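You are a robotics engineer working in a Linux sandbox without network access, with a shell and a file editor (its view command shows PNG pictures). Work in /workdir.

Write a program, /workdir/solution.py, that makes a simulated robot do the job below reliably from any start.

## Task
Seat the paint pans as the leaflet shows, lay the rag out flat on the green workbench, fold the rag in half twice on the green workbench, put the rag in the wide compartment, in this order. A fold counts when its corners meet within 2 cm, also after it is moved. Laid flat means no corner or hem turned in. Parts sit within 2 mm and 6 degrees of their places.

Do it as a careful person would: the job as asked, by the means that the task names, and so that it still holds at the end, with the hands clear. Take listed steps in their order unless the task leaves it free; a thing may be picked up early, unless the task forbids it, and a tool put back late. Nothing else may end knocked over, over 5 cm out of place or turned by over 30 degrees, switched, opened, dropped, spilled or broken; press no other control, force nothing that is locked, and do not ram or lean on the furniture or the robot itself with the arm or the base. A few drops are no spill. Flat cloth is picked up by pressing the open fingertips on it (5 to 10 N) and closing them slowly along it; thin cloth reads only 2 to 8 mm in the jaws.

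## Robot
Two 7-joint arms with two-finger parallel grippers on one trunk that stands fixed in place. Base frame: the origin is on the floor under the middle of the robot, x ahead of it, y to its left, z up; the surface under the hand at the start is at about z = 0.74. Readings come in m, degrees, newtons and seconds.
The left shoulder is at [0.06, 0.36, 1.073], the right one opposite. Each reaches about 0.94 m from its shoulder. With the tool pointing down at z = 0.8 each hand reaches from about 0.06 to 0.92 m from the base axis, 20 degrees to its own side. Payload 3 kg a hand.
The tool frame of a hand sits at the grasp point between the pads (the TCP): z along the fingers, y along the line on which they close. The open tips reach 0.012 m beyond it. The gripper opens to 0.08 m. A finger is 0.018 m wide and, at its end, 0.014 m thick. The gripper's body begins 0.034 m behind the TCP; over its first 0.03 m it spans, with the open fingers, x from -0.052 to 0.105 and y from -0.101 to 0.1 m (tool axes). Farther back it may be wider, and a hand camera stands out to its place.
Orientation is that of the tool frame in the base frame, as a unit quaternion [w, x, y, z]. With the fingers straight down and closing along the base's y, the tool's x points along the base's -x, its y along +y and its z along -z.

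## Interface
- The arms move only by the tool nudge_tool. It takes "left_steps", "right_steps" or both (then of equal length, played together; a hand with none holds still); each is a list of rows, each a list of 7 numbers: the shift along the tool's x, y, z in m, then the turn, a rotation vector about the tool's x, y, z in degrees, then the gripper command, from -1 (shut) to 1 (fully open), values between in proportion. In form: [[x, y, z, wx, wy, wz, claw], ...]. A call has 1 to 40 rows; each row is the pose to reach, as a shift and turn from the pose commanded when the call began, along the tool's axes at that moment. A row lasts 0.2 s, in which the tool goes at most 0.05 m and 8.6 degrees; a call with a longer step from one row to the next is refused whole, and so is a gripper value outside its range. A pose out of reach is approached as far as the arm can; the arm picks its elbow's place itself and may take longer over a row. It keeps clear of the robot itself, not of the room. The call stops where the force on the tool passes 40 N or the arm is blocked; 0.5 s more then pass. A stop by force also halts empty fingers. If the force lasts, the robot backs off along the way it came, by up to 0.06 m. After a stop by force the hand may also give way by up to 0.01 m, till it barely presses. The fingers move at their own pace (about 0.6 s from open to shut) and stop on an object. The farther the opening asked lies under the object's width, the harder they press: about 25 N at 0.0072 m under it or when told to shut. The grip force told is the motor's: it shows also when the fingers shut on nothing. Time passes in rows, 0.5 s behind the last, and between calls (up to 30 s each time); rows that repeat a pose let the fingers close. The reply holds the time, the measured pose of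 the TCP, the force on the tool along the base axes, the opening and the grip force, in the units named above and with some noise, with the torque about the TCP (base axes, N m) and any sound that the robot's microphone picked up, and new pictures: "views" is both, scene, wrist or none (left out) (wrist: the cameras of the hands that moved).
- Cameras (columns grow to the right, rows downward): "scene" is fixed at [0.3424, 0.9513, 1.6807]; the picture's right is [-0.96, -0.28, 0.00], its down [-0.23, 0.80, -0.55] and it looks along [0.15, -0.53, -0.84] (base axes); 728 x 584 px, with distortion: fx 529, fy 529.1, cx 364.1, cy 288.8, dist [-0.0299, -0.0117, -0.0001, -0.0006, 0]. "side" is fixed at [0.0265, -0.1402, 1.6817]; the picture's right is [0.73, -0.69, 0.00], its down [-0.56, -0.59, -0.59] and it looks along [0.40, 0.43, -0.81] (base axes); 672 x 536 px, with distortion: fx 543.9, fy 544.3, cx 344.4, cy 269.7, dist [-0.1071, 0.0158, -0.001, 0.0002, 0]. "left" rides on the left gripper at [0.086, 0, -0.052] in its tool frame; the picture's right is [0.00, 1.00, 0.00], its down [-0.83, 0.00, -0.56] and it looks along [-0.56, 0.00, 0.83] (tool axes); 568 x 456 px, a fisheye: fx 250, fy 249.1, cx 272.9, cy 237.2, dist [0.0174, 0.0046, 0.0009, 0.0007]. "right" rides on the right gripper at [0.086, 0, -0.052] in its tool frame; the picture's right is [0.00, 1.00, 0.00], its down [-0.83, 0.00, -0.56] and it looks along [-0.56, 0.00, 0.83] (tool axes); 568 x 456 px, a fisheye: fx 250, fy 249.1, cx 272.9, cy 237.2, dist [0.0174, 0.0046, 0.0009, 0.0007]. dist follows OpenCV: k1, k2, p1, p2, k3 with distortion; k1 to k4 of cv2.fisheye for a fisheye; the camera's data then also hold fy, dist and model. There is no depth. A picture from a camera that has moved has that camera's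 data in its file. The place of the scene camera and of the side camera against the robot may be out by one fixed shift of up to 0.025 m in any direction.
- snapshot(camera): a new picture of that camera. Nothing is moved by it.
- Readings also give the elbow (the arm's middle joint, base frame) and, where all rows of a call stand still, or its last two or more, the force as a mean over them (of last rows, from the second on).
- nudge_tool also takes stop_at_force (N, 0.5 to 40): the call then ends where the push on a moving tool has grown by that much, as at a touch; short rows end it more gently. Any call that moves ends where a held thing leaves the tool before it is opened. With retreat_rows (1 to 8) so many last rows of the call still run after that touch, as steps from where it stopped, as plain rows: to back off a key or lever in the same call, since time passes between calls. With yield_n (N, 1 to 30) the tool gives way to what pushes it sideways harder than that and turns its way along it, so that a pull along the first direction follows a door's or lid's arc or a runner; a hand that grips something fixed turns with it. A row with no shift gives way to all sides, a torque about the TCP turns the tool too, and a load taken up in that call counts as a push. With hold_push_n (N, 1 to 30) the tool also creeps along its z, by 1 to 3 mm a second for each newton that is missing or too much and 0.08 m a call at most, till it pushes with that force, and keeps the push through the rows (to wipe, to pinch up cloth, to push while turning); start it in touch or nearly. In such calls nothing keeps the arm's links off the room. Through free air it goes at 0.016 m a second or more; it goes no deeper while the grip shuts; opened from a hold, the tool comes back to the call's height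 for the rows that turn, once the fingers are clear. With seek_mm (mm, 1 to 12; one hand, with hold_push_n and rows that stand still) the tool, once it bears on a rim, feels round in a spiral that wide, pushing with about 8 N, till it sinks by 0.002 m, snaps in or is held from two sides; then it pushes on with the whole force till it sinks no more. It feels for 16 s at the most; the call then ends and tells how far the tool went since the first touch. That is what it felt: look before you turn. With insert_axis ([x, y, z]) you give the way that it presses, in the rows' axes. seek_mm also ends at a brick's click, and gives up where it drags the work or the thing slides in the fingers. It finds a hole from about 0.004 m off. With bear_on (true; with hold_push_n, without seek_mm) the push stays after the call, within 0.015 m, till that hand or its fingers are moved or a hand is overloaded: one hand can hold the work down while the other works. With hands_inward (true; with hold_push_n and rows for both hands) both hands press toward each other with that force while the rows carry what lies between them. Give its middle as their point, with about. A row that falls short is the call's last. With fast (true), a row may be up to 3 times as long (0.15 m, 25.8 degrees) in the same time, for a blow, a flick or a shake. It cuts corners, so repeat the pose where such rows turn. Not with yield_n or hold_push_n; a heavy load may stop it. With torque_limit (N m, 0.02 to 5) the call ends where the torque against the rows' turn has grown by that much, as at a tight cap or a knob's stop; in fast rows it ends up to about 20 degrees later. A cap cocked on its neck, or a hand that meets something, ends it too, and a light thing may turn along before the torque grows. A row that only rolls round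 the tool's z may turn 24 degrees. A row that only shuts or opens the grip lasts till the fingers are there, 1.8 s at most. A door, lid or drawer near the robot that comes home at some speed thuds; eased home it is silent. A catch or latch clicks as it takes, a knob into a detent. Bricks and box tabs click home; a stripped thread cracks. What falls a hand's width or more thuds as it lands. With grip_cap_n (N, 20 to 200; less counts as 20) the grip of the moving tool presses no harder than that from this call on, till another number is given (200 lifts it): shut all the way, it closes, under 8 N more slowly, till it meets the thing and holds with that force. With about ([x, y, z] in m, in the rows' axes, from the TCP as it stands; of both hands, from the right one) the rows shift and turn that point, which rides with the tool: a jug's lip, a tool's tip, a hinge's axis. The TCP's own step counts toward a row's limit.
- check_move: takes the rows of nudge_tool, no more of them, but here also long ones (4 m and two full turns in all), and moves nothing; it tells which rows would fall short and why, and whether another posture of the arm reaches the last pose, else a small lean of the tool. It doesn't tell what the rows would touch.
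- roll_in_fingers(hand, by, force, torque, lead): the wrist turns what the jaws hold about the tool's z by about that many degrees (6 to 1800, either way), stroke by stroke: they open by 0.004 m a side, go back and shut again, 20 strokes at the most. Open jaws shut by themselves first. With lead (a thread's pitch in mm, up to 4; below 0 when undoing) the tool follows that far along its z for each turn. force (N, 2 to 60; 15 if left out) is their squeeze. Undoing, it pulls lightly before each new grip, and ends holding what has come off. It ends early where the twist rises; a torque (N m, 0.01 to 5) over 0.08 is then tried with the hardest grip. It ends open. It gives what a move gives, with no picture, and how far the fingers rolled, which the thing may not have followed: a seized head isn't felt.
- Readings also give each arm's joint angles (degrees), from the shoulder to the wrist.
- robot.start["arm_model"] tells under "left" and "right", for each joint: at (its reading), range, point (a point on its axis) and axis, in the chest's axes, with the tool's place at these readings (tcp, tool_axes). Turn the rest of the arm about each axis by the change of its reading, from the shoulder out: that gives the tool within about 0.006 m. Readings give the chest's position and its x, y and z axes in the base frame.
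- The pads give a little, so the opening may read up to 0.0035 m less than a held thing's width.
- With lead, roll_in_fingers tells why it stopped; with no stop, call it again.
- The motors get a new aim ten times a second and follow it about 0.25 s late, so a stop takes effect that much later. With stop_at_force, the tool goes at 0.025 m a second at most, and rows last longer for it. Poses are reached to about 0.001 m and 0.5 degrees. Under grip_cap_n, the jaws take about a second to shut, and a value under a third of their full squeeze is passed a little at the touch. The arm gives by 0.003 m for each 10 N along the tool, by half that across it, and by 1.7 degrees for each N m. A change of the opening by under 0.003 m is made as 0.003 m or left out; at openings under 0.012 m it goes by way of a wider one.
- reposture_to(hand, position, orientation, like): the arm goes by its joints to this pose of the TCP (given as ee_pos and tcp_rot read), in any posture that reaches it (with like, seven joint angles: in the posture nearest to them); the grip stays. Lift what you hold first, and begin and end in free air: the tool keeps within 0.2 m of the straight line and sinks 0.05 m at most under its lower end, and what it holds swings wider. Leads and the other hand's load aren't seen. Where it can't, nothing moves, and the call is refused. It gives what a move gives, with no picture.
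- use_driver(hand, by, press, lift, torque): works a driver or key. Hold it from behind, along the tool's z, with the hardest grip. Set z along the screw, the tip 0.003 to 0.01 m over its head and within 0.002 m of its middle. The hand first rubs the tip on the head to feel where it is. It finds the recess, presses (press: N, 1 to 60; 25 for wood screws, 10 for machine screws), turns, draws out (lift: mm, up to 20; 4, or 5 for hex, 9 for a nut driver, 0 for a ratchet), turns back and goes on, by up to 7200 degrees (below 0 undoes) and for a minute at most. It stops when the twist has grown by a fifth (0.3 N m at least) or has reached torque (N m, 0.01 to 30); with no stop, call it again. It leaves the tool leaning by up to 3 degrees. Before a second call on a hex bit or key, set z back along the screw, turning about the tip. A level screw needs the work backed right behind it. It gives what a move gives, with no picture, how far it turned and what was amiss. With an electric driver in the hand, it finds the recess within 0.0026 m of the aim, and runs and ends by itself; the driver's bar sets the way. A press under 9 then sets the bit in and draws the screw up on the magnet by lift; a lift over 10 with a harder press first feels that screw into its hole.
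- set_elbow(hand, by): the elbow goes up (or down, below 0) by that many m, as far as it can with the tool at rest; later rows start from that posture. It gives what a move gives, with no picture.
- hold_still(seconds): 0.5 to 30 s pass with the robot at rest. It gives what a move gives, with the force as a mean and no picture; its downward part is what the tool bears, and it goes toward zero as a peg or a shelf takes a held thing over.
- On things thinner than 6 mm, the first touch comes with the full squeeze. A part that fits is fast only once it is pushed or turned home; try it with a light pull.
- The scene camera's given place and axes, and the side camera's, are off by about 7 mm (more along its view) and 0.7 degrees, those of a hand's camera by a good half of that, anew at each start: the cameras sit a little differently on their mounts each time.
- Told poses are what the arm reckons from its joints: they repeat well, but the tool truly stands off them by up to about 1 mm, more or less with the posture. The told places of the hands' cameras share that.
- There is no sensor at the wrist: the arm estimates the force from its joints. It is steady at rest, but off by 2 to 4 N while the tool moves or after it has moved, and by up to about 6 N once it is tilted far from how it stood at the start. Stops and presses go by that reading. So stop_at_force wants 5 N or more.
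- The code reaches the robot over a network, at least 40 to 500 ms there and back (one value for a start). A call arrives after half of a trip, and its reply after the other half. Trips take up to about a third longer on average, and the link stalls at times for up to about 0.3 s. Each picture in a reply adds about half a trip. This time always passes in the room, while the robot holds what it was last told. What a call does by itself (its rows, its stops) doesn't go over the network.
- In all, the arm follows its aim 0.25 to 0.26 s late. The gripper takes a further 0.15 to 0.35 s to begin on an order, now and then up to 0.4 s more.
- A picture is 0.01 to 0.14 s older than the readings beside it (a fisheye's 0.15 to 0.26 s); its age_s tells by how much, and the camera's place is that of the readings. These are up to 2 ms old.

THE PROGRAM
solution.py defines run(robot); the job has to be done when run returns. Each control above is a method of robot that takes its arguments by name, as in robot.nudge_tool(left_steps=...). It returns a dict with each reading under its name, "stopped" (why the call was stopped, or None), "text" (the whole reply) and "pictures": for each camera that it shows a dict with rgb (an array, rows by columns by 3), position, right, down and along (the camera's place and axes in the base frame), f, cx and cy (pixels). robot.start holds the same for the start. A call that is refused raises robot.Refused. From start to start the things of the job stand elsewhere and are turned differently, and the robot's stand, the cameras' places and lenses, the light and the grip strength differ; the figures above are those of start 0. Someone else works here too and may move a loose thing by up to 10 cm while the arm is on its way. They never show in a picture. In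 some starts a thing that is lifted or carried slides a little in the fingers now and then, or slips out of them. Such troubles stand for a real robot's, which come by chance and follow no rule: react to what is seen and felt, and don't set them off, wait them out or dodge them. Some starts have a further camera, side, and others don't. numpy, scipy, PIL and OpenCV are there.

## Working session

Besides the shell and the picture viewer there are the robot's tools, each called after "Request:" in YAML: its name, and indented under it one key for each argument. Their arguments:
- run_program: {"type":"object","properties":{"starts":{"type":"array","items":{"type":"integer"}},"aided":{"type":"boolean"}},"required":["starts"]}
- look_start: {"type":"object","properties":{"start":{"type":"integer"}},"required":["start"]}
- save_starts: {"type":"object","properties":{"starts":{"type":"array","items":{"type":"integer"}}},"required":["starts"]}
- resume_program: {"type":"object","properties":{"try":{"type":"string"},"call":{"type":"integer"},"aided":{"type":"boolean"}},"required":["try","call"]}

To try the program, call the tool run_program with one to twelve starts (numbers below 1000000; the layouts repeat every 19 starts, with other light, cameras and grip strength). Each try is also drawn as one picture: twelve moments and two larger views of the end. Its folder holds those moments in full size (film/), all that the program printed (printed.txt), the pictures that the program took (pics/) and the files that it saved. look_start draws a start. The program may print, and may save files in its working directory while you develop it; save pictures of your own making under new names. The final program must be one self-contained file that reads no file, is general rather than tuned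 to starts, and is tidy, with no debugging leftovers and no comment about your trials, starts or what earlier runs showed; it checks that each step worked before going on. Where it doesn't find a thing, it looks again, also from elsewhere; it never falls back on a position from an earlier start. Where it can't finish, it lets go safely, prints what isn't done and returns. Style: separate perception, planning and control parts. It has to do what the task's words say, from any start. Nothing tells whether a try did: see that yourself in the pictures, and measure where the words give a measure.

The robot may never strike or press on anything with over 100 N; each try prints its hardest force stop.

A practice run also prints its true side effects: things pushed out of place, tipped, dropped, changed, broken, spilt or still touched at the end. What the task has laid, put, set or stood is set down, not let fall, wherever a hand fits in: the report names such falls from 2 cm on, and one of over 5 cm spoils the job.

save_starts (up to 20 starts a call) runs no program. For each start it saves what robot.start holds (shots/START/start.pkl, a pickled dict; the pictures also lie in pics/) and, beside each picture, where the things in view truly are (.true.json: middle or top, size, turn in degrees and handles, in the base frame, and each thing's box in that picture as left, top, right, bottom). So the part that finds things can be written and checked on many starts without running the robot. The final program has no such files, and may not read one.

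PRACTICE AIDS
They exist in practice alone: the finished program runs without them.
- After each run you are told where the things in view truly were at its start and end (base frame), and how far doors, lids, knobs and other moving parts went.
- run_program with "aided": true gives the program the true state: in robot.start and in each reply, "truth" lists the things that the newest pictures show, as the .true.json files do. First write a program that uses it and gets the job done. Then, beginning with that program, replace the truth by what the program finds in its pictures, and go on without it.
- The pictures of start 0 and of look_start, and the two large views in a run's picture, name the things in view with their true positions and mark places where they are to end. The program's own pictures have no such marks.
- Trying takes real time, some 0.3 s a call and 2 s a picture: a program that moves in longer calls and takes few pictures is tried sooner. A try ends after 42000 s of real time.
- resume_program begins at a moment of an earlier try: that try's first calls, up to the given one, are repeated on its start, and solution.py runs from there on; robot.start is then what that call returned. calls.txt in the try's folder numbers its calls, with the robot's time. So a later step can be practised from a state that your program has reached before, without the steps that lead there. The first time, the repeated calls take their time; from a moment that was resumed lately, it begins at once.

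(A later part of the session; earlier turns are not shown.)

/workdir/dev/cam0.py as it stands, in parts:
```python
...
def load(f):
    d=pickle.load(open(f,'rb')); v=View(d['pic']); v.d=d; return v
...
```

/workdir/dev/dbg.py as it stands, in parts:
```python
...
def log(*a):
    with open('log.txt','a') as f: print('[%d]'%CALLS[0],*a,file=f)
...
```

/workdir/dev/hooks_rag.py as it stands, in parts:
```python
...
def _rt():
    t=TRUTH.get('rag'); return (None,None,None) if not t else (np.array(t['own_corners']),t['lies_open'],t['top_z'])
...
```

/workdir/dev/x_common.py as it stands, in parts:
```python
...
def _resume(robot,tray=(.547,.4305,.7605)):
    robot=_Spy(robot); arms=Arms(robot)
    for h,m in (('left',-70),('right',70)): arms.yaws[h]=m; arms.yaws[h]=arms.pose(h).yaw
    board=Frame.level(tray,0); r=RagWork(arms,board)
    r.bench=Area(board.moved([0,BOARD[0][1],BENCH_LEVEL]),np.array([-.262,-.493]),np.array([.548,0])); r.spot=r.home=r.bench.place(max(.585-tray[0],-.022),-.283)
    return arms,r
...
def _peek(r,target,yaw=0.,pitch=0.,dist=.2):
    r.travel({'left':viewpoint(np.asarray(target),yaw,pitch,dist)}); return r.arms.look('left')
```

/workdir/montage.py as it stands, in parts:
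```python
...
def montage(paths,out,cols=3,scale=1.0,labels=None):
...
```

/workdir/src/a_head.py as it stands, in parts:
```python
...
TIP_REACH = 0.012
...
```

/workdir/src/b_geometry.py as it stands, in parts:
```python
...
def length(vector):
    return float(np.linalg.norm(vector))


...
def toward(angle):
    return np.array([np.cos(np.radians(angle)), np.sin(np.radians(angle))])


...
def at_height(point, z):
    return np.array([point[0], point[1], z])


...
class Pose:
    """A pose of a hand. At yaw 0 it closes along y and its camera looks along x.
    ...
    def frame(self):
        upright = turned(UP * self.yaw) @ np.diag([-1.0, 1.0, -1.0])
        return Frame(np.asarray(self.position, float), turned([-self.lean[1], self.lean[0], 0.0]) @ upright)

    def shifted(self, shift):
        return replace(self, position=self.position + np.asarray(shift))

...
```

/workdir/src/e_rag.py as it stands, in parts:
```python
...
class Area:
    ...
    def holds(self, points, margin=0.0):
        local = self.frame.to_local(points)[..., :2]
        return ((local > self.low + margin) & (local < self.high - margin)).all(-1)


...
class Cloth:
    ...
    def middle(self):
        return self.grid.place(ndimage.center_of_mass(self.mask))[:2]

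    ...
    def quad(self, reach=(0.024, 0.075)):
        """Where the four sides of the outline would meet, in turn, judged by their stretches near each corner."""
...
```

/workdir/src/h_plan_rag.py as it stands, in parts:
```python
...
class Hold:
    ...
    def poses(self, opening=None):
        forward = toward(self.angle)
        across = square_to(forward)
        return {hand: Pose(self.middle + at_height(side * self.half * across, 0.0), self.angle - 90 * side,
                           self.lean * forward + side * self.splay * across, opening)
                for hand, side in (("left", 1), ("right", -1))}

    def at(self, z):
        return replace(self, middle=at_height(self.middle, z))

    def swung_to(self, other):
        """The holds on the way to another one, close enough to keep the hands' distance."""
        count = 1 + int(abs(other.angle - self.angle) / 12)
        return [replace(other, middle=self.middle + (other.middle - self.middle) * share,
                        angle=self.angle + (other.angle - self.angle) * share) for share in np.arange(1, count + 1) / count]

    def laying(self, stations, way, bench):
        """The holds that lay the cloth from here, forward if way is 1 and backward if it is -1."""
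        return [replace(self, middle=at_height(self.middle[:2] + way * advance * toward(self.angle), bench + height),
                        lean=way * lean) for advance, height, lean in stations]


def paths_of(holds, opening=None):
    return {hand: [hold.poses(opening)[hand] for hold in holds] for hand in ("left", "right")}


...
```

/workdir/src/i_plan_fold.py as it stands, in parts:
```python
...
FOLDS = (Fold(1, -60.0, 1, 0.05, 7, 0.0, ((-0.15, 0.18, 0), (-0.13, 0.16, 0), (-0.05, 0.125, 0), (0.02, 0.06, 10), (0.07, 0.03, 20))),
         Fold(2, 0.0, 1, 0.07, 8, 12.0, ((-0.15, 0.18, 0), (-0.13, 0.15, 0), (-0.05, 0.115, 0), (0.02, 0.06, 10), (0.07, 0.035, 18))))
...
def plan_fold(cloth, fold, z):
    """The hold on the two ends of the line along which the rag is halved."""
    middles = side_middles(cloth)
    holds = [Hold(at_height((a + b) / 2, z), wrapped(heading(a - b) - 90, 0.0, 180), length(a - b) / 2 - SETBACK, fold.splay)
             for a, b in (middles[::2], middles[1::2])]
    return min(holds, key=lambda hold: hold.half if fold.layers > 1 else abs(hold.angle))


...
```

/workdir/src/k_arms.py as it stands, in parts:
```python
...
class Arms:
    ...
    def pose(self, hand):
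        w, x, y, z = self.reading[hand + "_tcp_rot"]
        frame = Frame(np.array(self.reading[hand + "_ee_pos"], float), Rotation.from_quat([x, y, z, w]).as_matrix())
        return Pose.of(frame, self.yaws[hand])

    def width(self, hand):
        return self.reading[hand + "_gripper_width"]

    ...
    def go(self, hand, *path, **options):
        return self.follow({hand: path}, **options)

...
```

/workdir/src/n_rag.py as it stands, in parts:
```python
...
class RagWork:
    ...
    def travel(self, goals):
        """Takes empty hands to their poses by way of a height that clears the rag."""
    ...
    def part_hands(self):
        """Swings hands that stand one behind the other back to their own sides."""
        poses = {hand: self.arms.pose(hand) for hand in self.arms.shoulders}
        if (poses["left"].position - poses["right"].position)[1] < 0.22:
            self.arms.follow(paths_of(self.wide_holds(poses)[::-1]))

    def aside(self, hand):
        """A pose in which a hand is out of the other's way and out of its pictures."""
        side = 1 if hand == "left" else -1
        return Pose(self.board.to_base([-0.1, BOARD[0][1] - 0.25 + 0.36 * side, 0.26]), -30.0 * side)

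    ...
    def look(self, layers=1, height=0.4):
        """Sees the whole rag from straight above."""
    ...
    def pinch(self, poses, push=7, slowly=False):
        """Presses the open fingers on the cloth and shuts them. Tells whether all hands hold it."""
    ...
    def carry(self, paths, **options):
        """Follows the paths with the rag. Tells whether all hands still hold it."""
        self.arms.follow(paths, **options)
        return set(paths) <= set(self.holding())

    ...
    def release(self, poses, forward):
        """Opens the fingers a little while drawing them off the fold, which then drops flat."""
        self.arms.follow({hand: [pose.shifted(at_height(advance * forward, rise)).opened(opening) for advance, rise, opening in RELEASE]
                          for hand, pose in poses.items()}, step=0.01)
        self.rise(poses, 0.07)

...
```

```bash
cd /workdir; cat src/e_rag.py; cat dev/dbg.py dev/hooks_rag.py dev/x_common.py dev/x_fold.py dev/b1.py dev/x3.py; cat build.sh lefts.py
```

```text
# ======================================================================================
# Perception: the bench and the rag
# ======================================================================================

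@dataclass(frozen=True)
class Area:
    """A level rectangle, between two corners in a frame."""
    frame: Frame
    low: np.ndarray
    high: np.ndarray

    @property
    def z(self):
        return float(self.frame.origin[2])

    def place(self, x, y):
        return self.frame.to_base([x, y, 0.0])

    def holds(self, points, margin=0.0):
        local = self.frame.to_local(points)[..., :2]
        return ((local > self.low + margin) & (local < self.high - margin)).all(-1)


def warmth(image):
    """Below zero for the green bench, above zero for cream cloth and wood."""
    return (2 * image[..., 0] - image[..., 1] - image[..., 2]) / (image.sum(-1) + 10)


def disc(radius):
    return cv2.getStructuringElement(cv2.MORPH_ELLIPSE, (2 * radius + 1,) * 2)


def largest_patch(mask):
    labels, count = ndimage.label(mask)
    return labels == 1 + np.bincount(labels.ravel(), minlength=2)[1:].argmax() if count else mask


def find_bench(view, board):
    """The free part of the bench's top beside the paint board, or None."""
    frame = board.moved([0.0, BOARD[0][1], BENCH_LEVEL])
    grid = Grid(frame.to_base([0.0, -0.3, 0.0]), 0.55, frame.origin[2], 0.003)
    points = grid.points()
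    local = frame.to_local(points)
    image = view.colours(points)
    seen = view.shows(points) & (local[..., 1] < 0)
    hue = cv2.GaussianBlur(image / (image.sum(-1, keepdims=True) + 10), (0, 0), 1.0)
    beside = hue[seen & (abs(local[..., :2] - [0.0, -0.2]) < 0.17).all(-1)]
    if not len(beside):
        return None
    greenness = beside[:, 1] - beside[:, 0]
    top = np.median(beside[greenness >= np.percentile(greenness, 60)], axis=0)
    green = (seen & (np.linalg.norm(hue - top, axis=-1) < 0.04)).astype(np.uint8)
    green = largest_patch(cv2.morphologyEx(green, cv2.MORPH_OPEN, disc(3)) > 0)
    if green.sum() * grid.step ** 2 < 0.1:
        return None
    return Area(frame, np.percentile(local[green, :2], 0.3, axis=0), np.array([local[green, 0].max(), 0.0]))


@dataclass(frozen=True)
class Corner:
    """A point of the rag's outline, with the directions in which its two sides leave it.

    Its trust, from 0 to 1, tells how much it looks like a true corner that lies open.
    """
    point: np.ndarray
    sides: np.ndarray
    trust: float

    @property
    def inward(self):
        return unit(self.sides.sum(0))

    @property
    def angle(self):
        return float(np.degrees(np.arccos(np.clip(self.sides[0] @ self.sides[1], -1, 1))))


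class Cloth:
    """The rag as one picture from above shows it, laid onto a level just over the bench."""

    STEP = 0.001

    def __init__(self, view, area, thickness=0.002):
        self.area = area
        self.grid = Grid(view.camera.origin, 0.4, area.z + thickness, self.STEP)
        points = self.grid.points()
        image = view.colours(points)
        local = view.camera.to_local(points)
        seen = view.shows(points) & (local[..., 1] < 0.3 * local[..., 2]) & area.holds(points, 0.004)
        warm = cv2.GaussianBlur(warmth(image), (0, 0), 1.0)
        bench = seen & (warm <= np.percentile(warm[seen], 35))
        mask = (seen & (warm > np.median(warm[bench]) + 0.115)).astype(np.uint8)
        mask = largest_patch(cv2.morphologyEx(mask, cv2.MORPH_OPEN, disc(2)) > 0).astype(np.uint8)
        self.mask = self._sharpened(mask, image[..., 0], seen)
        red = (image[..., 0] - image[..., 1]) / (image.sum(-1) + 10)
        self.stripes = self.mask & (red > 0.085)
        self.size = float(self.mask.sum()) * self.STEP ** 2
        self.cut_off = bool((cv2.dilate(self.mask.astype(np.uint8), disc(3)).astype(bool) & ~seen).any())
        outlines = cv2.findContours(self.mask.astype(np.uint8), cv2.RETR_EXTERNAL, cv2.CHAIN_APPROX_NONE)[0]
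        self.outline = self._resampled(max(outlines, key=len)[:, 0, ::-1]) if self.size > 0.002 else None

    @property
    def middle(self):
        return self.grid.place(ndimage.center_of_mass(self.mask))[:2]

    @staticmethod
    def _sharpened(mask, shade, seen):
        """Mends the notches of paint stains, and puts the edge midway between cloth and bench."""
        def local_mean(weights, spread):
            weights = weights.astype(np.float32)
            return cv2.GaussianBlur(shade * weights, (0, 0), spread) / (cv2.GaussianBlur(weights, (0, 0), spread) + 1e-6)

        hull = cv2.morphologyEx(mask, cv2.MORPH_CLOSE, disc(18))
        core, near = cv2.erode(mask, disc(3)) > 0, cv2.dilate(hull, disc(3)) > 0
        cloth, bench = local_mean(core, 12), local_mean(seen & ~near, 12)
        mask = core | (near & seen & (shade > bench + 0.42 * (cloth - bench)))
        return ndimage.binary_fill_holes(largest_patch(cv2.morphologyEx(mask.astype(np.uint8), cv2.MORPH_OPEN, disc(1)) > 0))

    def _resampled(self, cells):
        """The outline as points a step apart."""
        points = ndimage.gaussian_filter1d(self.grid.place(cells)[:, :2], 1.5, axis=0, mode="wrap")
        way = np.concatenate([[0.0], np.cumsum(np.linalg.norm(np.diff(points, axis=0), axis=1))])
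        return np.transpose([np.interp(np.arange(0, way[-1], self.STEP), way, values) for values in points.T])

    def covers(self, points):
        return float(self.grid.read(self.mask, np.asarray(points)).mean())

    def corners(self):
        """The places where the outline juts out."""
        ahead, behind = (np.roll(self.outline, shift, axis=0) - self.outline for shift in (-28, 28))
        sharpness = (ahead * behind).sum(1) / np.linalg.norm(ahead, axis=1) / np.linalg.norm(behind, axis=1)
        juts = self.grid.read(self.mask, self.outline + (ahead + behind) / 4) > 0.5
        sharpness = np.where(juts, sharpness, -1.0)
        peaks = (sharpness == ndimage.maximum_filter1d(sharpness, 41, mode="wrap")) & (sharpness > -0.75)
        return [self._corner(index) for index in np.flatnonzero(peaks)]

    def _corner(self, index):
        middles, sides, bends = [], [], []
        for way in (1, -1):
            run = self.outline.take(index + way * np.arange(5, 46), axis=0, mode="wrap")
            _, spreads, axes = np.linalg.svd(run - run.mean(0))
            middles.append(run.mean(0))
            sides.append(axes[0] * np.sign(axes[0] @ (run[-1] - run[0])))
            bends.append(spreads[1] / np.sqrt(len(run)))
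        point = self.outline[index]
        tip = crossing(*zip(middles, sides))
        blunt = length(tip - point)
        corner = Corner(tip if blunt < 0.006 else point, np.array(sides), 0.0)
        square = np.exp(-(max(0.0, corner.angle - 92, 0.5 * (84 - corner.angle)) / 16) ** 2)
        crisp = np.exp(-(max(bends) / 0.003) ** 2 - (max(0.0, blunt - 0.003) / 0.008) ** 2)
        stripe = max(self._stripe_along(corner.point, a, b) for a, b in (sides, sides[::-1]))
        return replace(corner, trust=float(square * crisp * (0.35 + 0.65 * stripe)))

    def _stripe_along(self, point, side, other):
        """How fully a stripe runs beside this side of a corner, as it does along a hem."""
        across = unit(other - (other @ side) * side)
        spots = (point + np.linspace(0.012, 0.045, 12)[:, None, None] * side
                 + np.linspace(0.006, 0.05, 45)[:, None] * across)
        red = self.grid.read(self.stripes, spots) > 0.5
        return float((red[:, 8:32].any(1) & ~red[:, :4].any(1)).mean())

    def box(self):
        """The corners of the least rectangle round the rag."""
        return cv2.boxPoints(cv2.minAreaRect((self.outline * 1000).astype(np.float32))).astype(float) / 1000

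    def quad(self, reach=(0.024, 0.075)):
        """Where the four sides of the outline would meet, in turn, judged by their stretches near each corner."""
        box, points = self.box(), []
        for k, corner in enumerate(box):
            lines = []
            for neighbour in (box[k - 1], box[(k + 1) % 4]):
                along = unit(neighbour - corner)
                local = (self.outline - corner) @ np.transpose([along, square_to(along)])
                run = local[(local[:, 0] > reach[0]) & (local[:, 0] < reach[1]) & (abs(local[:, 1]) < reach[0])]
                slope, offset = np.polyfit(*run.T, 1) if len(run) > 20 else (0.0, 0.0)
                lines.append((corner + offset * square_to(along), along + slope * square_to(along)))
            points.append(crossing(*lines))
        return np.array(points)

    def gaps(self, points):
        """How far points lie from the outline."""
        return np.linalg.norm(np.asarray(points)[:, None] - self.outline, axis=-1).min(1)


# ---------------- dev only ----------------
import time as _time, pickle as _pickle
np.set_printoptions(suppress=True,precision=2,linewidth=170)
_T0=_time.time(); NAMES='purple pink red orange yellow black brown green teal blue'.split()
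TRUTH={}; CALLS=[0]
class _Spy:
    def __init__(s,r): s._r=r; s.start=r.start; s.Refused=r.Refused; s._t(r.start)
    def _t(s,rep):
        for t in rep.get('truth') or []: TRUTH[t['name']]=t
    def __getattr__(s,n):
        def f(**kw):
            rep=getattr(s._r,n)(**kw); CALLS[0]+=1; s._t(rep)
            if rep.get('stopped'): log('   stopped:',rep['stopped'][8:90])
            for ln in rep['text'].split('\n'):
                if 'short' in ln and not rep.get('stopped'): log('   SHORT',ln[:260])
                if 'sound' in ln or 'heard' in ln: log('   SOUND',ln[:100])
            s.rep=rep
            return rep
        return f
def log(*a):
    with open('log.txt','a') as f: print('[%d]'%CALLS[0],*a,file=f)
def traced(cls,name,after=None,before=None):
    f=getattr(cls,name)
    def g(self,*a,**k):
        if before: before(self,*a)
        r=f(self,*a,**k)
        if after: after(self,r,*a)
        return r
    setattr(cls,name,g)
def _sp(p): return f"{np.round(p.position*1e3).astype(int)} y{p.yaw:.0f}"
_LOOKS=[]
def _rt():
    t=TRUTH.get('rag'); return (None,None,None) if not t else (np.array(t['own_corners']),t['lies_open'],t['top_z'])
def _meet():
    c=_rt()[0]
    return '' if c is None else 'd01 %.0f d32 %.0f d03 %.0f d12 %.0f d02 %.0f d13 %.0f'%tuple(1000*np.linalg.norm(c[i]-c[j]) for i,j in[(0,1),(3,2),(0,3),(1,2),(0,2),(1,3)])
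_ci=Cloth.__init__
def _cinit(s,view,*a,**k): _ci(s,view,*a,**k); s.view=view
Cloth.__init__=_cinit
def _save(s,c,tag):
    v=c.view; _LOOKS.append(dict(rgb=v.rgb.astype(np.uint8),told=(v.told.origin,v.told.axes),focal=v.focal,middle=v.middle,lens=v.lens,err=v.mount.error,
      bench=(s.bench.frame.origin,s.bench.frame.axes,s.bench.low,s.bench.high),truth=_rt(),call=CALLS[0],tag=tag,pinch=[]))
    _pickle.dump(_LOOKS,open('looks.pkl','wb'))
def _lk(s,c,*a):
    _save(s,c,'look'); q=c.quad(); t=_rt()
    log('look',len(_LOOKS)-1,'size %.2f'%(c.size/.315**2),'sides',np.round(np.linalg.norm(q-np.roll(q,1,0),axis=1)*1e3).astype(int),'cut' if c.cut_off else '','open',t[1],t[2],_meet() if t[1] and (t[1]>.85 or c.size/.315**2<.56) and 'FOLD' in globals() else '','t',s.arms.reading['clock'])
traced(RagWork,'look',_lk)
def _pb(s,poses,*a):
    c=_rt()[0]; s._d=''
    if _LOOKS: _LOOKS[-1]['pinch']=[p.position for p in poses.values()]; _pickle.dump(_LOOKS,open('looks.pkl','wb'))
    if c is not None:
        for p in poses.values():
            d=np.linalg.norm(c[:,:2]-p.position[:2],axis=1); s._d+=' c%d@%.0f'%(d.argmin(),d.min()*1e3)
traced(RagWork,'pinch',lambda s,r,poses,*a: log('  pinch',r,*[f"{h[0]} {_sp(p)} w{s.arms.width(h)*1e3:.1f} z{s.arms.pose(h).position[2]*1e3:.0f}" for h,p in poses.items()],s._d),_pb)
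traced(RagWork,'tauten',lambda s,r,h,m: log('  taut %.0f->%.0f'%(h.half*2e3,r*2e3),'w',s.arms.width('left'),s.arms.width('right')))
traced(RagWork,'lay_by_one',None,lambda s: log('  LAY BY ONE',s.holding()))
traced(RagWork,'approach',lambda s,r,g: r or log('APPROACH FAILED',[(h,_sp(p),_sp(s.arms.pose(h))) for h,p in g.items()]))
traced(RagWork,'travel',lambda s,r,g,*a: r or log('TRAVEL FAILED',[(h,_sp(p),_sp(s.arms.pose(h))) for h,p in g.items()]))
traced(RagWork,'locate_bench',lambda s,r: log('bench',s.bench.place(*s.bench.low),s.bench.place(*s.bench.high)))
traced(Arms,'unwind',lambda s,r,h,p: log('UNWIND',h,s.reading[h+'_joint angles']))
def _setup(robot):
    robot=_Spy(robot); arms=Arms(robot); w=PanWork(arms,'left')
    arms.go('right',Pose(np.array([.45,-.2,1.02]),0.)); w.locate_tray()
    r=RagWork(arms,w.board); r.locate_bench(); return arms,w,r

_po=plan_opening
def plan_opening(*a):
    p=_po(*a)
    if p: log('  plan','hem' if p.is_hem else 'stretch' if len(p.poses)==2 else 'lone','%.2f'%p.score,'out',np.round(p.outward,1))
    return p
FOLD=1
def _resume(robot,tray=(.547,.4305,.7605)):
    robot=_Spy(robot); arms=Arms(robot)
    for h,m in (('left',-70),('right',70)): arms.yaws[h]=m; arms.yaws[h]=arms.pose(h).yaw
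    board=Frame.level(tray,0); r=RagWork(arms,board)
    r.bench=Area(board.moved([0,BOARD[0][1],BENCH_LEVEL]),np.array([-.262,-.493]),np.array([.548,0])); r.spot=r.home=r.bench.place(max(.585-tray[0],-.022),-.283)
    return arms,r
def _state(tag):
    c,o,top=_rt(); log(tag,'top %.0f'%((top-.74)*1e3),_meet(),'corners',np.round((c-[0,0,.74])*1e3).astype(int).tolist())
def _peek(r,target,yaw=0.,pitch=0.,dist=.2):
    r.travel({'left':viewpoint(np.asarray(target),yaw,pitch,dist)}); return r.arms.look('left')
FOLD=1; LAYS=8
_ORD=[0,3,2,1]
def _order(r,f):
    "stack order bottom..top after a hanging fold laid toward f, from the strip state"
    c=_rt()[0]; lead=np.argsort(-(c[:,:2]@f)); a,b=lead[:2],lead[2:]
    a=sorted(a,key=lambda k:-(k in _TOP)); b=sorted(b,key=lambda k:k in _TOP); _ORD[:]=a+b
_TOP=[]
def _st(r,tag,f,look=True):
    if look: r.arms.look('left')
    c=_rt()[0][_ORD]; d=(c-c[3])*1e3; worst=max(length(a-b) for a in d for b in d)
    log(tag,'worst %.0f'%worst,'fwd',np.round(d[:3,:2]@f).astype(int),'side',np.round(d[:3,:2]@square_to(f)).astype(int),'z',np.round((c[:,2]-.74)*1e3).astype(int),'top %.0f'%((_rt()[2]-.74)*1e3),'w %.1f %.1f'%(r.arms.width('left')*1e3,r.arms.width('right')*1e3))
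def _unpinch(r,H,W,f=np.zeros(2),lean=0,push=6):
    arms=r.arms; arms.grip(H,None,rows=6,hold_push_n=push); P={h:arms.pose(h) for h in H}
    arms.follow({h:[replace(P[h],lean=P[h].lean+lean*f).shifted(at_height(f*(w-.006)/2,0)).opened(w) for w in np.linspace(.012,W,int(W/.005))] for h in H},rest=2,hold_push_n=push)
    r.rise(H,.06)
def _flat_and_fold1(r):
    try: c=r.lay_flat()
    except Unfinished as e: log('NOT FLAT'); c=r.look()
    t=plan_fold(c,FOLDS[0],0); _TOP[:]=np.argsort(_rt()[0][:,:2]@toward(t.angle))[:2]
    f=r.fold(c,FOLDS[0])
    if f is None: log('LOST in fold 1'); r.let_go(); return None
    c=r.look(2); T=_rt()[0]; d=[min((T[k]-T[j] for j in _TOP),key=length)*1e3 for k in range(4) if k not in _TOP]
    log('== fold1',[(int(x[:2]@f),int(x[:2]@square_to(f))) for x in d],'top %.0f'%((_rt()[2]-.74)*1e3)); return c
def _carry(r,c,kind):
    arms=r.arms; mids=side_middles(c); H=['left']; f=toward(0)
    k=int(np.argmax(mids@(f*(-1 if kind=='O2' else 1)))); out=unit(mids[k]-mids[k-2])
    inside={'scoop':.034,'centre':length(mids[k]-mids[k-2])/2,'O2':.054,'F2':.054}[kind]
    pose=within_reach('left',arms.shoulders['left'],Pose(at_height(mids[k]-inside*out,.765),heading(out)-90,opening=.08),180)
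    r.pinch({'left':pose},9); w=arms.width('left'); pose=pose.opened(None)
    o=lambda a,z: pose.shifted(at_height(out*a,0)).at(z)
    if kind=='centre':
        r.carry({'left':[o(0,.86)]},step=.012,rest=5); r.carry({'left':[o(0,.767)]},step=.008); _unpinch(r,H,.08)
    else:
        r.carry({'left':[o(0,.79),o(-.09,.89)]},step=.012,rest=5); r.carry({'left':[o(-.085,.865),o(-.06,.835),o(-.02,.795),o(0,.767)]},step=.008); _unpinch(r,H,.08,out,4)
    c=r.look(4,.3); _st(r,'== carry %s %.1f'%(kind,w*1e3),f,False); return c
_pp=RagWork.pinch
def run(robot):
    arms,w,r=_setup(robot); v=int(abs(TRUTH['rag']['centre'][0])*1e3+abs(TRUTH['rag']['centre'][1])*1e3); H=['left','right']; f=toward(0)
    if v%2: RagWork.pinch=lambda s,poses,push=7,slowly=False: _pp(s,poses,push,poses.get('left',poses.get('right')).opening==.043)
    log('variant',v%2,v%3)
    c=_flat_and_fold1(r)
    if c is None: return
    fold=FOLDS[1]
    for k in range(4):
        taken=plan_fold(c,fold,.761); _order(r,toward(taken.angle)); T=_rt()[0][_ORD]; a=(T[:,:2]-taken.middle[:2])@toward(taken.angle)*1e3
        r.pinch(taken.poses(.08),8); log('== reach',np.round(a).astype(int),'w %.1f %.1f'%(arms.width('left')*1e3,arms.width('right')*1e3))
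        if all(.0038<arms.width(h)<.0062 for h in H): break
        _unpinch(r,H,.08); r.part_hands(); c=r.look(2)
    else: return
    over=replace(taken,middle=r.spot,angle=0.); holds=over.laying(((-.15,.18,0),(-.135,.152,5),(-.055,.118,20),(.02,.075,35),(.075,.05,35)),1,.74)
    r.carry(paths_of([taken.at(.92)]),step=.015); r.carry(paths_of(taken.at(.92).swung_to(holds[0])),step=.02,rest=5); _st(r,'== hang',f)
    r.carry(paths_of(holds[1:]),step=.015); r.release(holds[-1].poses(),f)
    c=r.look(4,.3); _st(r,'== fold2',f,False); _peek(r,at_height(c.middle,.745),-90,-10)
    K=['scoop','centre','O2']
    for kind in (K*2)[v%3:v%3+2]: c=_carry(r,c,kind)
def _st(r,tag,cam='left'):
    r.arms.look(cam); c=_rt()[0]; m=Hold.of({h:r.arms.pose(h) for h in ('left','right')}); f=toward(m.angle); d=c-m.middle
    log(tag,'fwd',np.round(d[:,:2]@f*1e3)[[0,3,2,1]],'side',np.round(d[:,:2]@square_to(f)*1e3)[[0,3,2,1]],'z',np.round((c[:,2]-.74)*1e3)[[0,3,2,1]],'abs x',np.round(c[:,0]*1e3)[[0,3,2,1]],'w %.1f %.1f'%(r.arms.width('left')*1e3,r.arms.width('right')*1e3))
def _back(r,H,f,push=6,W=.08):
    arms=r.arms; arms.grip(H,None,rows=6,hold_push_n=push)
    arms.follow({h:[arms.pose(h).shifted(at_height(-f*(w-.006)/2,0)).opened(w) for w in np.linspace(.012,W,15)] for h in H},rest=2,hold_push_n=push)
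    r.rise(H,.06)
def _lift(r,c,inside,W):
    arms=r.arms; mids=side_middles(c); k=int(np.argmax(mids@toward(0))); out=unit(mids[k]-mids[k-2])
    pose=Pose(at_height(mids[k]-inside*out,.765),heading(out)-90,opening=W)
    r.pinch({'left':pose},9); pose=pose.opened(None)
    o=lambda a,z: pose.shifted(at_height(out*a,0)).at(z)
    r.carry({'left':[o(0,.79),o(-.07,.885)]},step=.012,rest=3); arms.look('left'); _state('lifted')
    r.carry({'left':[o(-.07,.86),o(-.045,.83),o(-.01,.795),o(.02,.767)]},step=.008)
    arms.look('left'); _state('down')
    _back(r,['left'],out); c=r.look(4,.3); _state('== carried'); _peek(r,at_height(c.middle,.745),-90,-10); return c
def run(robot):
    arms,r=_resume(robot); r.spot=r.home-[.05,0,0]; cloth=r.look(2); fold=FOLDS[1]; self=r; W=.048; inside=.037
    taken = plan_fold(cloth, fold, .761); f=toward(taken.angle); mids=side_middles(cloth); end=mids[np.argmax(mids@f)]
    taken=replace(taken,middle=at_height(end-inside*f,.761))
    self.pinch(taken.poses(W), 8); _st(r,'pinched')
    over = replace(taken, middle=r.home+[.03,0,0], angle=0.)
    S=[(.04,.295,0),(.03,.27,0),(-.05,.24,-10),(-.14,.17,-25),(-.24,.085,-35),(-.14,.125,0),(-.06,.095,0),(-.03,.057,0),(-.015,.025,0)]
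    holds = over.laying(S, 1, self.bench.z)
    self.carry(paths_of([taken.at(.80)]), step=.012)
    lifted=replace(taken,middle=at_height(end-.13*f,1.035))
    self.carry(paths_of([lifted]+lifted.swung_to(holds[0])), step=0.02, rest=5); _st(r,'hang')
    self.carry(paths_of(holds[1:5]), step=0.015,rest=1); _st(r,'back')
    self.carry(paths_of(holds[5:7]), step=0.012,rest=1); _st(r,'over')
    self.carry(paths_of(holds[7:]), step=0.012,rest=1); _st(r,'down')
    _back(r,['left','right'],toward(0))
    r.spot=r.home-[.05,0,0]; c=r.look(4,.3); _state('== fold2'); _peek(r,at_height(c.middle,.745),-90,-10)
    c=_lift(r,c,.041,.055)
#!/bin/bash
# ./build.sh            -> final solution.py ;  ./build.sh dev/x.py -> with dev hooks
cd /workdir; if [ -z "$1" ]; then cat src/*.py > solution.py; else cat src/*.py dev/dbg.py "$@" > solution.py; fi; python -c "import ast;ast.parse(open('solution.py').read())"
import glob,sys
from montage import *
# lefts.py RUN[:START] a b cols scale [cam]
k=sys.argv[1].split(':'); d=sorted(glob.glob(f'runs/{int(k[0]):03d}_start{k[1] if len(k)>1 else "*"}'))[0]
f=sorted(glob.glob(d+'/pics/*_%s.png'%(sys.argv[6] if len(sys.argv)>6 else 'left')),key=lambda x:int(x.split('/')[-1].split('_')[0])); f=[x for x in f if '/000_' not in x]
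print(len(f)); f=f[int(sys.argv[2]):int(sys.argv[3])]
montage(f,'v/a.png',int(sys.argv[4]),float(sys.argv[5]),[x.split('/')[-1][:-4] for x in f])
```

```bash
cd /workdir; ls runs | tail -30; ls runs/036_start19 runs/036_start19/pics | head -60; grep -h '==' runs/036_start19/log.txt runs/036_start30/log.txt | cut -c1-260
```

```text
027_start11
027_start14
027_start3
027_start5
027_start8
028_start0
028_start12
028_start14
028_start16
028_start17
028_start18
028_start5
028_start9
029_start1
030_start1
031_start1
032_start1
033_start1
034_start1
035_start1
036_start19
036_start21
036_start22
036_start23
036_start25
036_start26
036_start27
036_start29
036_start30
036_start32
runs/036_start19:
calls.txt
film
film.png
log.txt
looks.pkl
pics
printed.txt
solution.py

runs/036_start19/pics:
000_left.json
000_left.png
000_right.json
000_right.png
000_scene.json
000_scene.png
000_side.json
000_side.png
003_left.json
003_left.png
007_left.json
007_left.png
009_left.json
009_left.png
012_left.json
012_left.png
014_left.json
014_left.png
017_left.json
017_left.png
019_left.json
019_left.png
021_left.json
021_left.png
042_left.json
042_left.png
045_left.json
045_left.png
065_left.json
065_left.png
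084_left.json
084_left.png
102_left.json
102_left.png
118_left.json
118_left.png
135_left.json
135_left.png
151_left.json
151_left.png
168_left.json
168_left.png
177_left.json
177_left.png
183_left.json
183_left.png
185_left.json
185_left.png
198_left.json
[134] == fold1 [(5, 1), (5, 0)] top 14
[139] == reach [ 156  157 -158 -158] w 4.1 4.1
[142] == hang worst 24 fwd [24 12  1] side [-1 -9 -6] z [44 34 39 42] top 197 w 4.1 3.7
[147] == fold2 worst 24 fwd [19 -1  0] side [  2 -11  -5] z [1 1 1 2] top 26 w 79.9 29.9
[161] == carry O2 9.5 worst 62 fwd [62 29 20] side [ -5 -17  -1] z [1 1 1 1] top 30 w 79.9 29.9
[173] == carry scoop 7.5 worst 38 fwd [25  7 -1] side [-29  -5  -3] z [1 1 1 2] top 30 w 79.6 29.9
[92] == fold1 [(4, -1), (3, 0)] top 15
[97] == reach [ 157  156 -158 -157] w 11.8 4.0
[108] == reach [ 158  156 -158 -153] w 11.7 4.6
[119] == reach [ 158  156 -160 -152] w 4.0 6.1
[122] == hang worst 24 fwd [24 18 19] side [-2 -2  5] z [42 43 42 44] top 195 w 4.0 4.6
[127] == fold2 worst 21 fwd [15  9  6] side [-9 -5  8] z [11 15 15 22] top 22 w 79.6 29.5
[141] == carry scoop 8.9 worst 28 fwd [28 19  3] side [ 4 -1  6] z [2 1 1 1] top 42 w 80.0 29.5
[153] == carry centre 12.6 worst 72 fwd [72 45 29] side [-5 -8 11] z [1 1 1 1] top 41 w 80.0 29.5
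```

```bash
cd /workdir
python - <<'E'
import json,glob
for s in range(19):
    T={}
    for f in glob.glob(f'shots/{s}/pics/*.true.json'):
        d=json.load(open(f)); d=d if isinstance(d,list) else d.get('things',d)
        for t in d: T[t['name']]=t
    if s==0:
        for n,t in T.items():
            if 'pan' not in n: print(n,{k:v for k,v in t.items() if k not in('box','name')})
    print(s,[(n[:12],[round(x,3) for x in t.get('centre',t.get('top',[0]))]) for n,t in T.items() if 'pan' not in n and ('shirt' in n.lower() or 'compartment' in n or 'table' in n or 'bench' in n)])
E
grep -h -E '== (hang|fold2)' runs/036_start{19,22,25,27,30}/log.txt | cut -c1-120
```

```text
rag {'centre': [0.475, 0.019, 0.766], 'corners': [[0.458, -0.1, 0.767], [0.481, -0.091, 0.748], [0.529, 0.08, 0.78], [0.443, 0.127, 0.742]], 'top_z': 0.803, 'own_corners': [[0.517, 0.039, 0.741], [0.443, 0.127, 0.742], [0.529, 0.08, 0.78], [0.473, -0.075, 0.741]], 'lies_open': 0.19}
green workbench {'top': [0.707, 0.518, 0.74], 'size': [1.425, 0.845], 'yaw': 90.0}
wide compartment {'top': [0.577, 0.642, 0.755], 'size': [0.224, 0.226], 'yaw': 90.0}
0 [('green workbe', [0.707, 0.518, 0.74]), ('wide compart', [0.577, 0.642, 0.755])]
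1 [('green workbe', [0.707, 0.518, 0.74]), ('wide compart', [0.577, 0.641, 0.755])]
2 [('green workbe', [0.707, 0.518, 0.74]), ('wide compart', [0.577, 0.641, 0.755])]
3 [('green workbe', [0.657, 0.518, 0.74]), ('wide compart', [0.527, 0.641, 0.755]), ('blue t-shirt', [0.715, -0.329, 0.735])]
4 [('green workbe', [0.707, 0.518, 0.74]), ('wide compart', [0.577, 0.641, 0.755]), ('blue t-shirt', [0.765, -0.329, 0.735])]
5 [('green workbe', [0.707, 0.618, 0.74]), ('wide compart', [0.577, 0.742, 0.755]), ('blue t-shirt', [0.765, -0.229, 0.735])]
6 [('green workbe', [0.707, 0.518, 0.74]), ('wide compart', [0.577, 0.641, 0.755])]
7 [('green workbe', [0.707, 0.518, 0.74]), ('wide compart', [0.577, 0.641, 0.755])]
8 [('green workbe', [0.657, 0.468, 0.74]), ('wide compart', [0.527, 0.591, 0.755])]
9 [('green workbe', [0.657, 0.568, 0.74]), ('wide compart', [0.527, 0.691, 0.755])]
10 [('green workbe', [0.707, 0.518, 0.74]), ('wide compart', [0.577, 0.641, 0.755])]
11 [('green workbe', [0.707, 0.518, 0.74]), ('wide compart', [0.577, 0.642, 0.755])]
12 [('green workbe', [0.657, 0.618, 0.74]), ('wide compart', [0.527, 0.741, 0.755]), ('blue t-shirt', [0.715, -0.229, 0.735])]
13 [('green workbe', [0.657, 0.568, 0.74]), ('wide compart', [0.527, 0.692, 0.755]), ('blue t-shirt', [0.715, -0.279, 0.735])]
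14 [('green workbe', [0.657, 0.618, 0.74]), ('wide compart', [0.527, 0.742, 0.755])]
15 [('green workbe', [0.707, 0.518, 0.74]), ('wide compart', [0.577, 0.642, 0.755])]
16 [('green workbe', [0.707, 0.618, 0.74]), ('wide compart', [0.577, 0.741, 0.755]), ('blue t-shirt', [0.765, -0.229, 0.735])]
17 [('green workbe', [0.757, 0.568, 0.74]), ('wide compart', [0.627, 0.691, 0.755])]
18 [('green workbe', [0.657, 0.568, 0.74]), ('wide compart', [0.527, 0.692, 0.755])]
[142] == hang worst 24 fwd [24 12  1] side [-1 -9 -6] z [44 34 39 42] top 197 w 4.1 3.7
[147] == fold2 worst 24 fwd [19 -1  0] side [  2 -11  -5] z [1 1 1 2] top 26 w 79.9 29.9
[97] == hang worst 28 fwd [19 21  9] side [ -5  -8 -18] z [42 40 24 43] top 198 w 4.4 3.9
[102] == fold2 worst 31 fwd [ 13   4 -16] side [ -4 -11 -14] z [1 1 1 8] top 28 w 80.1 29.9
[96] == hang worst 43 fwd [37 31  8] side [ 1 -9 -8] z [42 39 41 63] top 197 w 4.5 4.2
[103] == fold2 worst 21 fwd [ -5 -14 -16] side [ -5 -11  -3] z [ 1  4  7 16] top 26 w 80.1 30.3
[122] == hang worst 24 fwd [24 18 19] side [-2 -2  5] z [42 43 42 44] top 195 w 4.0 4.6
[127] == fold2 worst 21 fwd [15  9  6] side [-9 -5  8] z [11 15 15 22] top 22 w 79.6 29.5
```

View /workdir/start0/pics/000_scene.png

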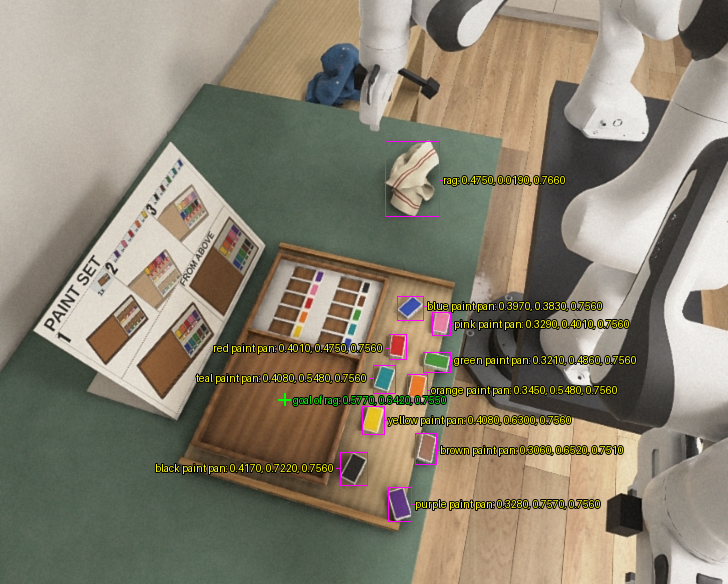

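```bash
cd /workdir; cat montage.py | head -30; cat src/c_view.py | sed -n 1,70p; python - <<'E'
from montage import *
montage(['start0/pics/000_side.png','shots/4/pics/000_scene.png','shots/12/pics/000_scene.png','shots/8/pics/000_scene.png'],'v/a.png',2,0.9,['0 side','4','12','8'])
E
```

```text
import sys, cv2, numpy as np
def montage(paths,out,cols=3,scale=1.0,labels=None):
    ims=[cv2.imread(p) if isinstance(p,str) else p for p in paths]
    ims=[i if i is not None else np.zeros((10,10,3),np.uint8) for i in ims]
    ims=[cv2.resize(i,None,fx=scale,fy=scale,interpolation=cv2.INTER_AREA if scale<1 else cv2.INTER_CUBIC) for i in ims]
    H=max(i.shape[0] for i in ims);W=max(i.shape[1] for i in ims)
    rows=(len(ims)+cols-1)//cols
    M=np.zeros((rows*H,cols*W,3),np.uint8)
    for k,i in enumerate(ims):
        r,c=divmod(k,cols); M[r*H:r*H+i.shape[0],c*W:c*W+i.shape[1]]=i
        if labels: cv2.putText(M,str(labels[k]),(c*W+5,r*H+20),0,0.7,(0,0,255),2)
    cv2.imwrite(out,M)


# ======================================================================================
# Perception: pictures
# ======================================================================================

class Mount:
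    """How far a camera sits off its told pose: a shift and a turn along its own axes."""

    def __init__(self):
        self.error = np.zeros(6)


class View:
    """A picture from a hand's fisheye camera, with the means to relate it to places."""

    def __init__(self, picture, mount):
        self.rgb = np.asarray(picture["rgb"], np.float32)
        left, _, right = np.linalg.svd(np.array([picture[key] for key in ("right", "down", "along")], float).T)
        self.told = Frame(np.array(picture["position"], float), left @ right)
        self.focal = np.array([picture["f"], picture.get("fy", picture["f"])])
        self.middle = np.array([picture["cx"], picture["cy"]])
        self.lens = np.array([*picture.get("dist", [0.0] * 4)[3::-1], 1.0])
        self.mount = mount

    @property
    def camera(self):
        return self.told.moved(self.mount.error[:3], self.mount.error[3:])

    def project(self, points):
        local = self.camera.to_local(points)
        radius = np.hypot(local[..., 0], local[..., 1]) + 1e-12
        angle = np.arctan2(radius, local[..., 2])
        spread = angle * np.polyval(self.lens, angle ** 2) / radius
        return local[..., :2] * spread[..., None] * self.focal + self.middle

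    def rays(self, pixels):
        flat = (np.asarray(pixels, float) - self.middle) / self.focal
        radius = np.linalg.norm(flat, axis=-1, keepdims=True) + 1e-12
        angle = radius
        for _ in range(5):
            angle = radius / np.polyval(self.lens, angle ** 2)
        return np.concatenate([flat * np.sin(angle) / radius, np.cos(angle)], -1) @ self.camera.axes.T

    def on_plane(self, pixels, frame):
        """Where the rays of these pixels meet the frame's xy plane, in that frame."""
        eye, rays = frame.to_local(self.camera.origin), self.rays(pixels) @ frame.axes
        return eye - rays * (eye[2] / rays[..., 2:])

    def colours(self, points):
        pixels = self.project(points).astype(np.float32)
        rows = pixels.reshape(-1, pixels.shape[-2], 2)
        colours = cv2.remap(self.rgb, rows[..., 0], rows[..., 1], cv2.INTER_CUBIC)
        return np.maximum(colours, 0.0).reshape(*pixels.shape[:-1], 3)

    def shows(self, points):
        """Whether the points lie within the picture and above the gripper's body in it."""
        pixels = self.project(points)
        local = self.camera.to_local(points)
        height, width = self.rgb.shape[:2]
        return ((pixels > 2).all(-1) & (pixels < [width - 3, height - 3]).all(-1)
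                & (np.linalg.norm((pixels - self.middle) / self.focal, axis=-1) < 1.1)
                & (local[..., 1] < 0.85 * local[..., 2]))


class Grid:
    """A level raster: its rows run along x and its columns along y."""

    def __init__(self, middle, half, z, step):
        self.step, self.z = step, z
```

View /workdir/v/a.png

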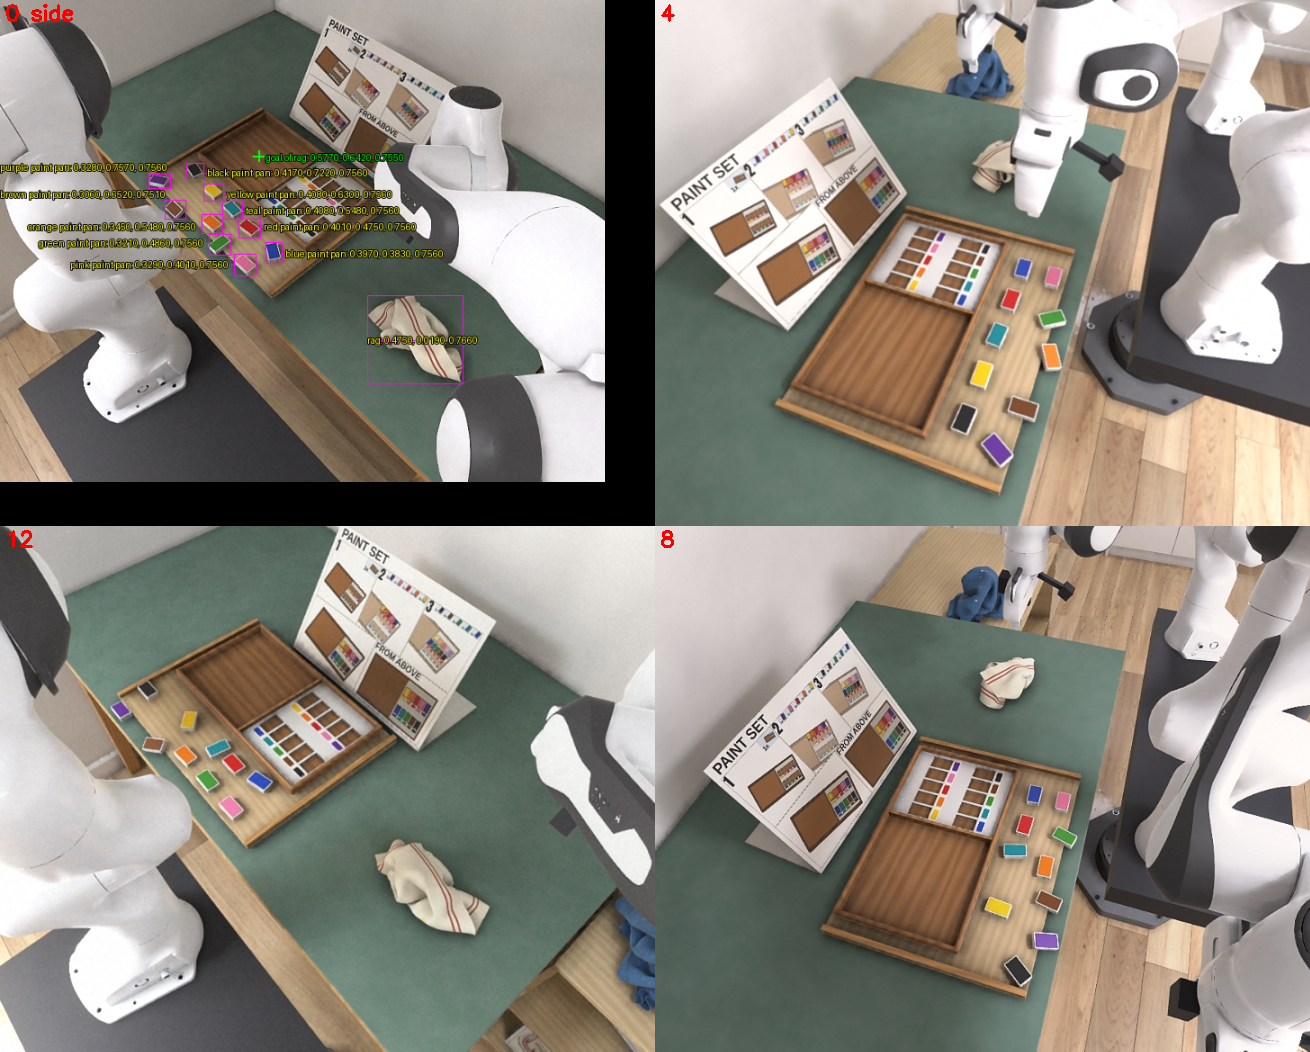

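```bash
cd /workdir; cat > dev/x_q.py <<'E'
_O=[0,3,2,1]
def _q(r,tag,cam='left',look=True):
    if look: r.arms.look(cam)
    c=_rt()[0]; worst=max(length(a-b) for a in c for b in c)*1e3
    log(tag,'worst %.0f'%worst,'x',np.round(c[:,0]*1e3).astype(int),'y',np.round(c[:,1]*1e3).astype(int),'z',np.round((c[:,2]-.74)*1e3).astype(int),'top %.0f'%((_rt()[2]-.74)*1e3),'w %.1f %.1f'%(r.arms.width('left')*1e3,r.arms.width('right')*1e3))
def _fold1(r,c,target,angle=0.,way=1):
    fold=FOLDS[0]; taken=plan_fold(c,fold,.759); r.pinch(taken.poses(fold.opening),fold.push)
    over=replace(taken,middle=np.array([*target,.74]),angle=angle); f=way*toward(angle); holds=over.laying(fold.stations,way,.74); lifted=taken.at(holds[0].middle[2])
    r.carry(paths_of([lifted]),step=.015); r.carry(paths_of(lifted.swung_to(holds[0])),step=.02,rest=5); r.carry(paths_of(holds[1:]),step=.015)
    r.release(holds[-1].poses(),f); r.part_hands(); r.spot=over.middle
def _tip(place,inward,lean,W,yaw):
    "pose whose outer finger's tip (pad side) is at place; lean>0: top of hand leans outward"
    p=Pose(np.zeros(3),yaw,-lean*inward,W); ax=p.frame.axes; c=ax[:,1]*np.sign(ax[:2,1]@inward)
    return p.shifted(place-TIP_REACH*ax[:,2]+c*(W or .002)/2)
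def _edge_grasp(r,hand,E,inward,yaw,th=35):
    arms=r.arms; P=lambda s,z,W=.08:_tip(E+at_height(s*inward,z),inward,th,W,yaw)
    r.travel({hand:P(-.045,.05)})
    arms.go(hand,P(-.045,-.036),P(-.012,-.036),step=.012,rest=1); arms.look(hand)
    arms.go(hand,P(-.010,-.010),P(-.006,.002),step=.007,rest=1); arms.look(hand)
    arms.go(hand,*[P(-.006,.002,w) for w in np.linspace(.072,.014,8)],P(-.006,.002,0.),P(-.006,.002,0.),rest=2,grip_cap_n=60); _q(r,'grasp',hand)
E
cat > dev/q1.py <<'E'
def run(robot):
    arms,r=_resume(robot); c=r.look(); e=-.195
    _fold1(r,c,(.50,e-.028+.1575)); c=r.look(2); _q(r,'== fold1',look=False); log('quad',np.round(c.quad()*1e3).astype(int).tolist())
    _peek(r,np.array([.5,e,.74]),-90,35,.25)
    T=_rt()[0]; x=c.middle[0]; yl=T[:,1].max()-.002; inward=toward(90)
    r.travel({'left':r.aside('left').shifted([0,.15,0])})
    _edge_grasp(r,'right',np.array([x,e,.74]),inward,0.)
    end=yl-.022; st=e-.006; P=lambda u,z,th:_tip(np.array([x,st+(end-st)*u,.74+z]),inward,th,None,0.)
    r.carry({'right':[P(.04,.03,30),P(.25,.075,15),P(.5,.095,0)]},step=.012,rest=1); _q(r,'mid','right')
    r.carry({'right':[P(.75,.065,-15),P(.92,.03,-25),P(1,.016,-25)]},step=.012,rest=2); _q(r,'end','right')
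    r.release({'right':arms.pose('right')},inward)
    r.spot=np.array([x,yl-.08,.74]); c=r.look(4,.3); _q(r,'== fold2',look=False); _peek(r,at_height(c.middle,.745),0,-10)
E
./build.sh dev/hooks_rag.py dev/x_common.py dev/x_q.py dev/q1.py; grep -n "def viewpoint" -A12 src/g_plan_paint.py
```

```text
55:def viewpoint(target, yaw, pitch, distance, opening=MAX_OPENING):
56-    """The pose whose camera looks at the target from this far. More pitch looks more steeply down."""
57-    pose = Pose(np.zeros(3), yaw, pitch * toward(yaw), opening)
58-    return pose.shifted(target - pose.frame.to_base(CAMERA_PLACE + distance * CAMERA_AXIS))
59-
60-
61-@dataclass(frozen=True)
62-class PanGrasp:
63-    """A way to take a pan. A direct one holds it so that it can go straight into its well."""
64-    pose: Pose
65-    width: float
66-    direct: bool
67-    room: float
```

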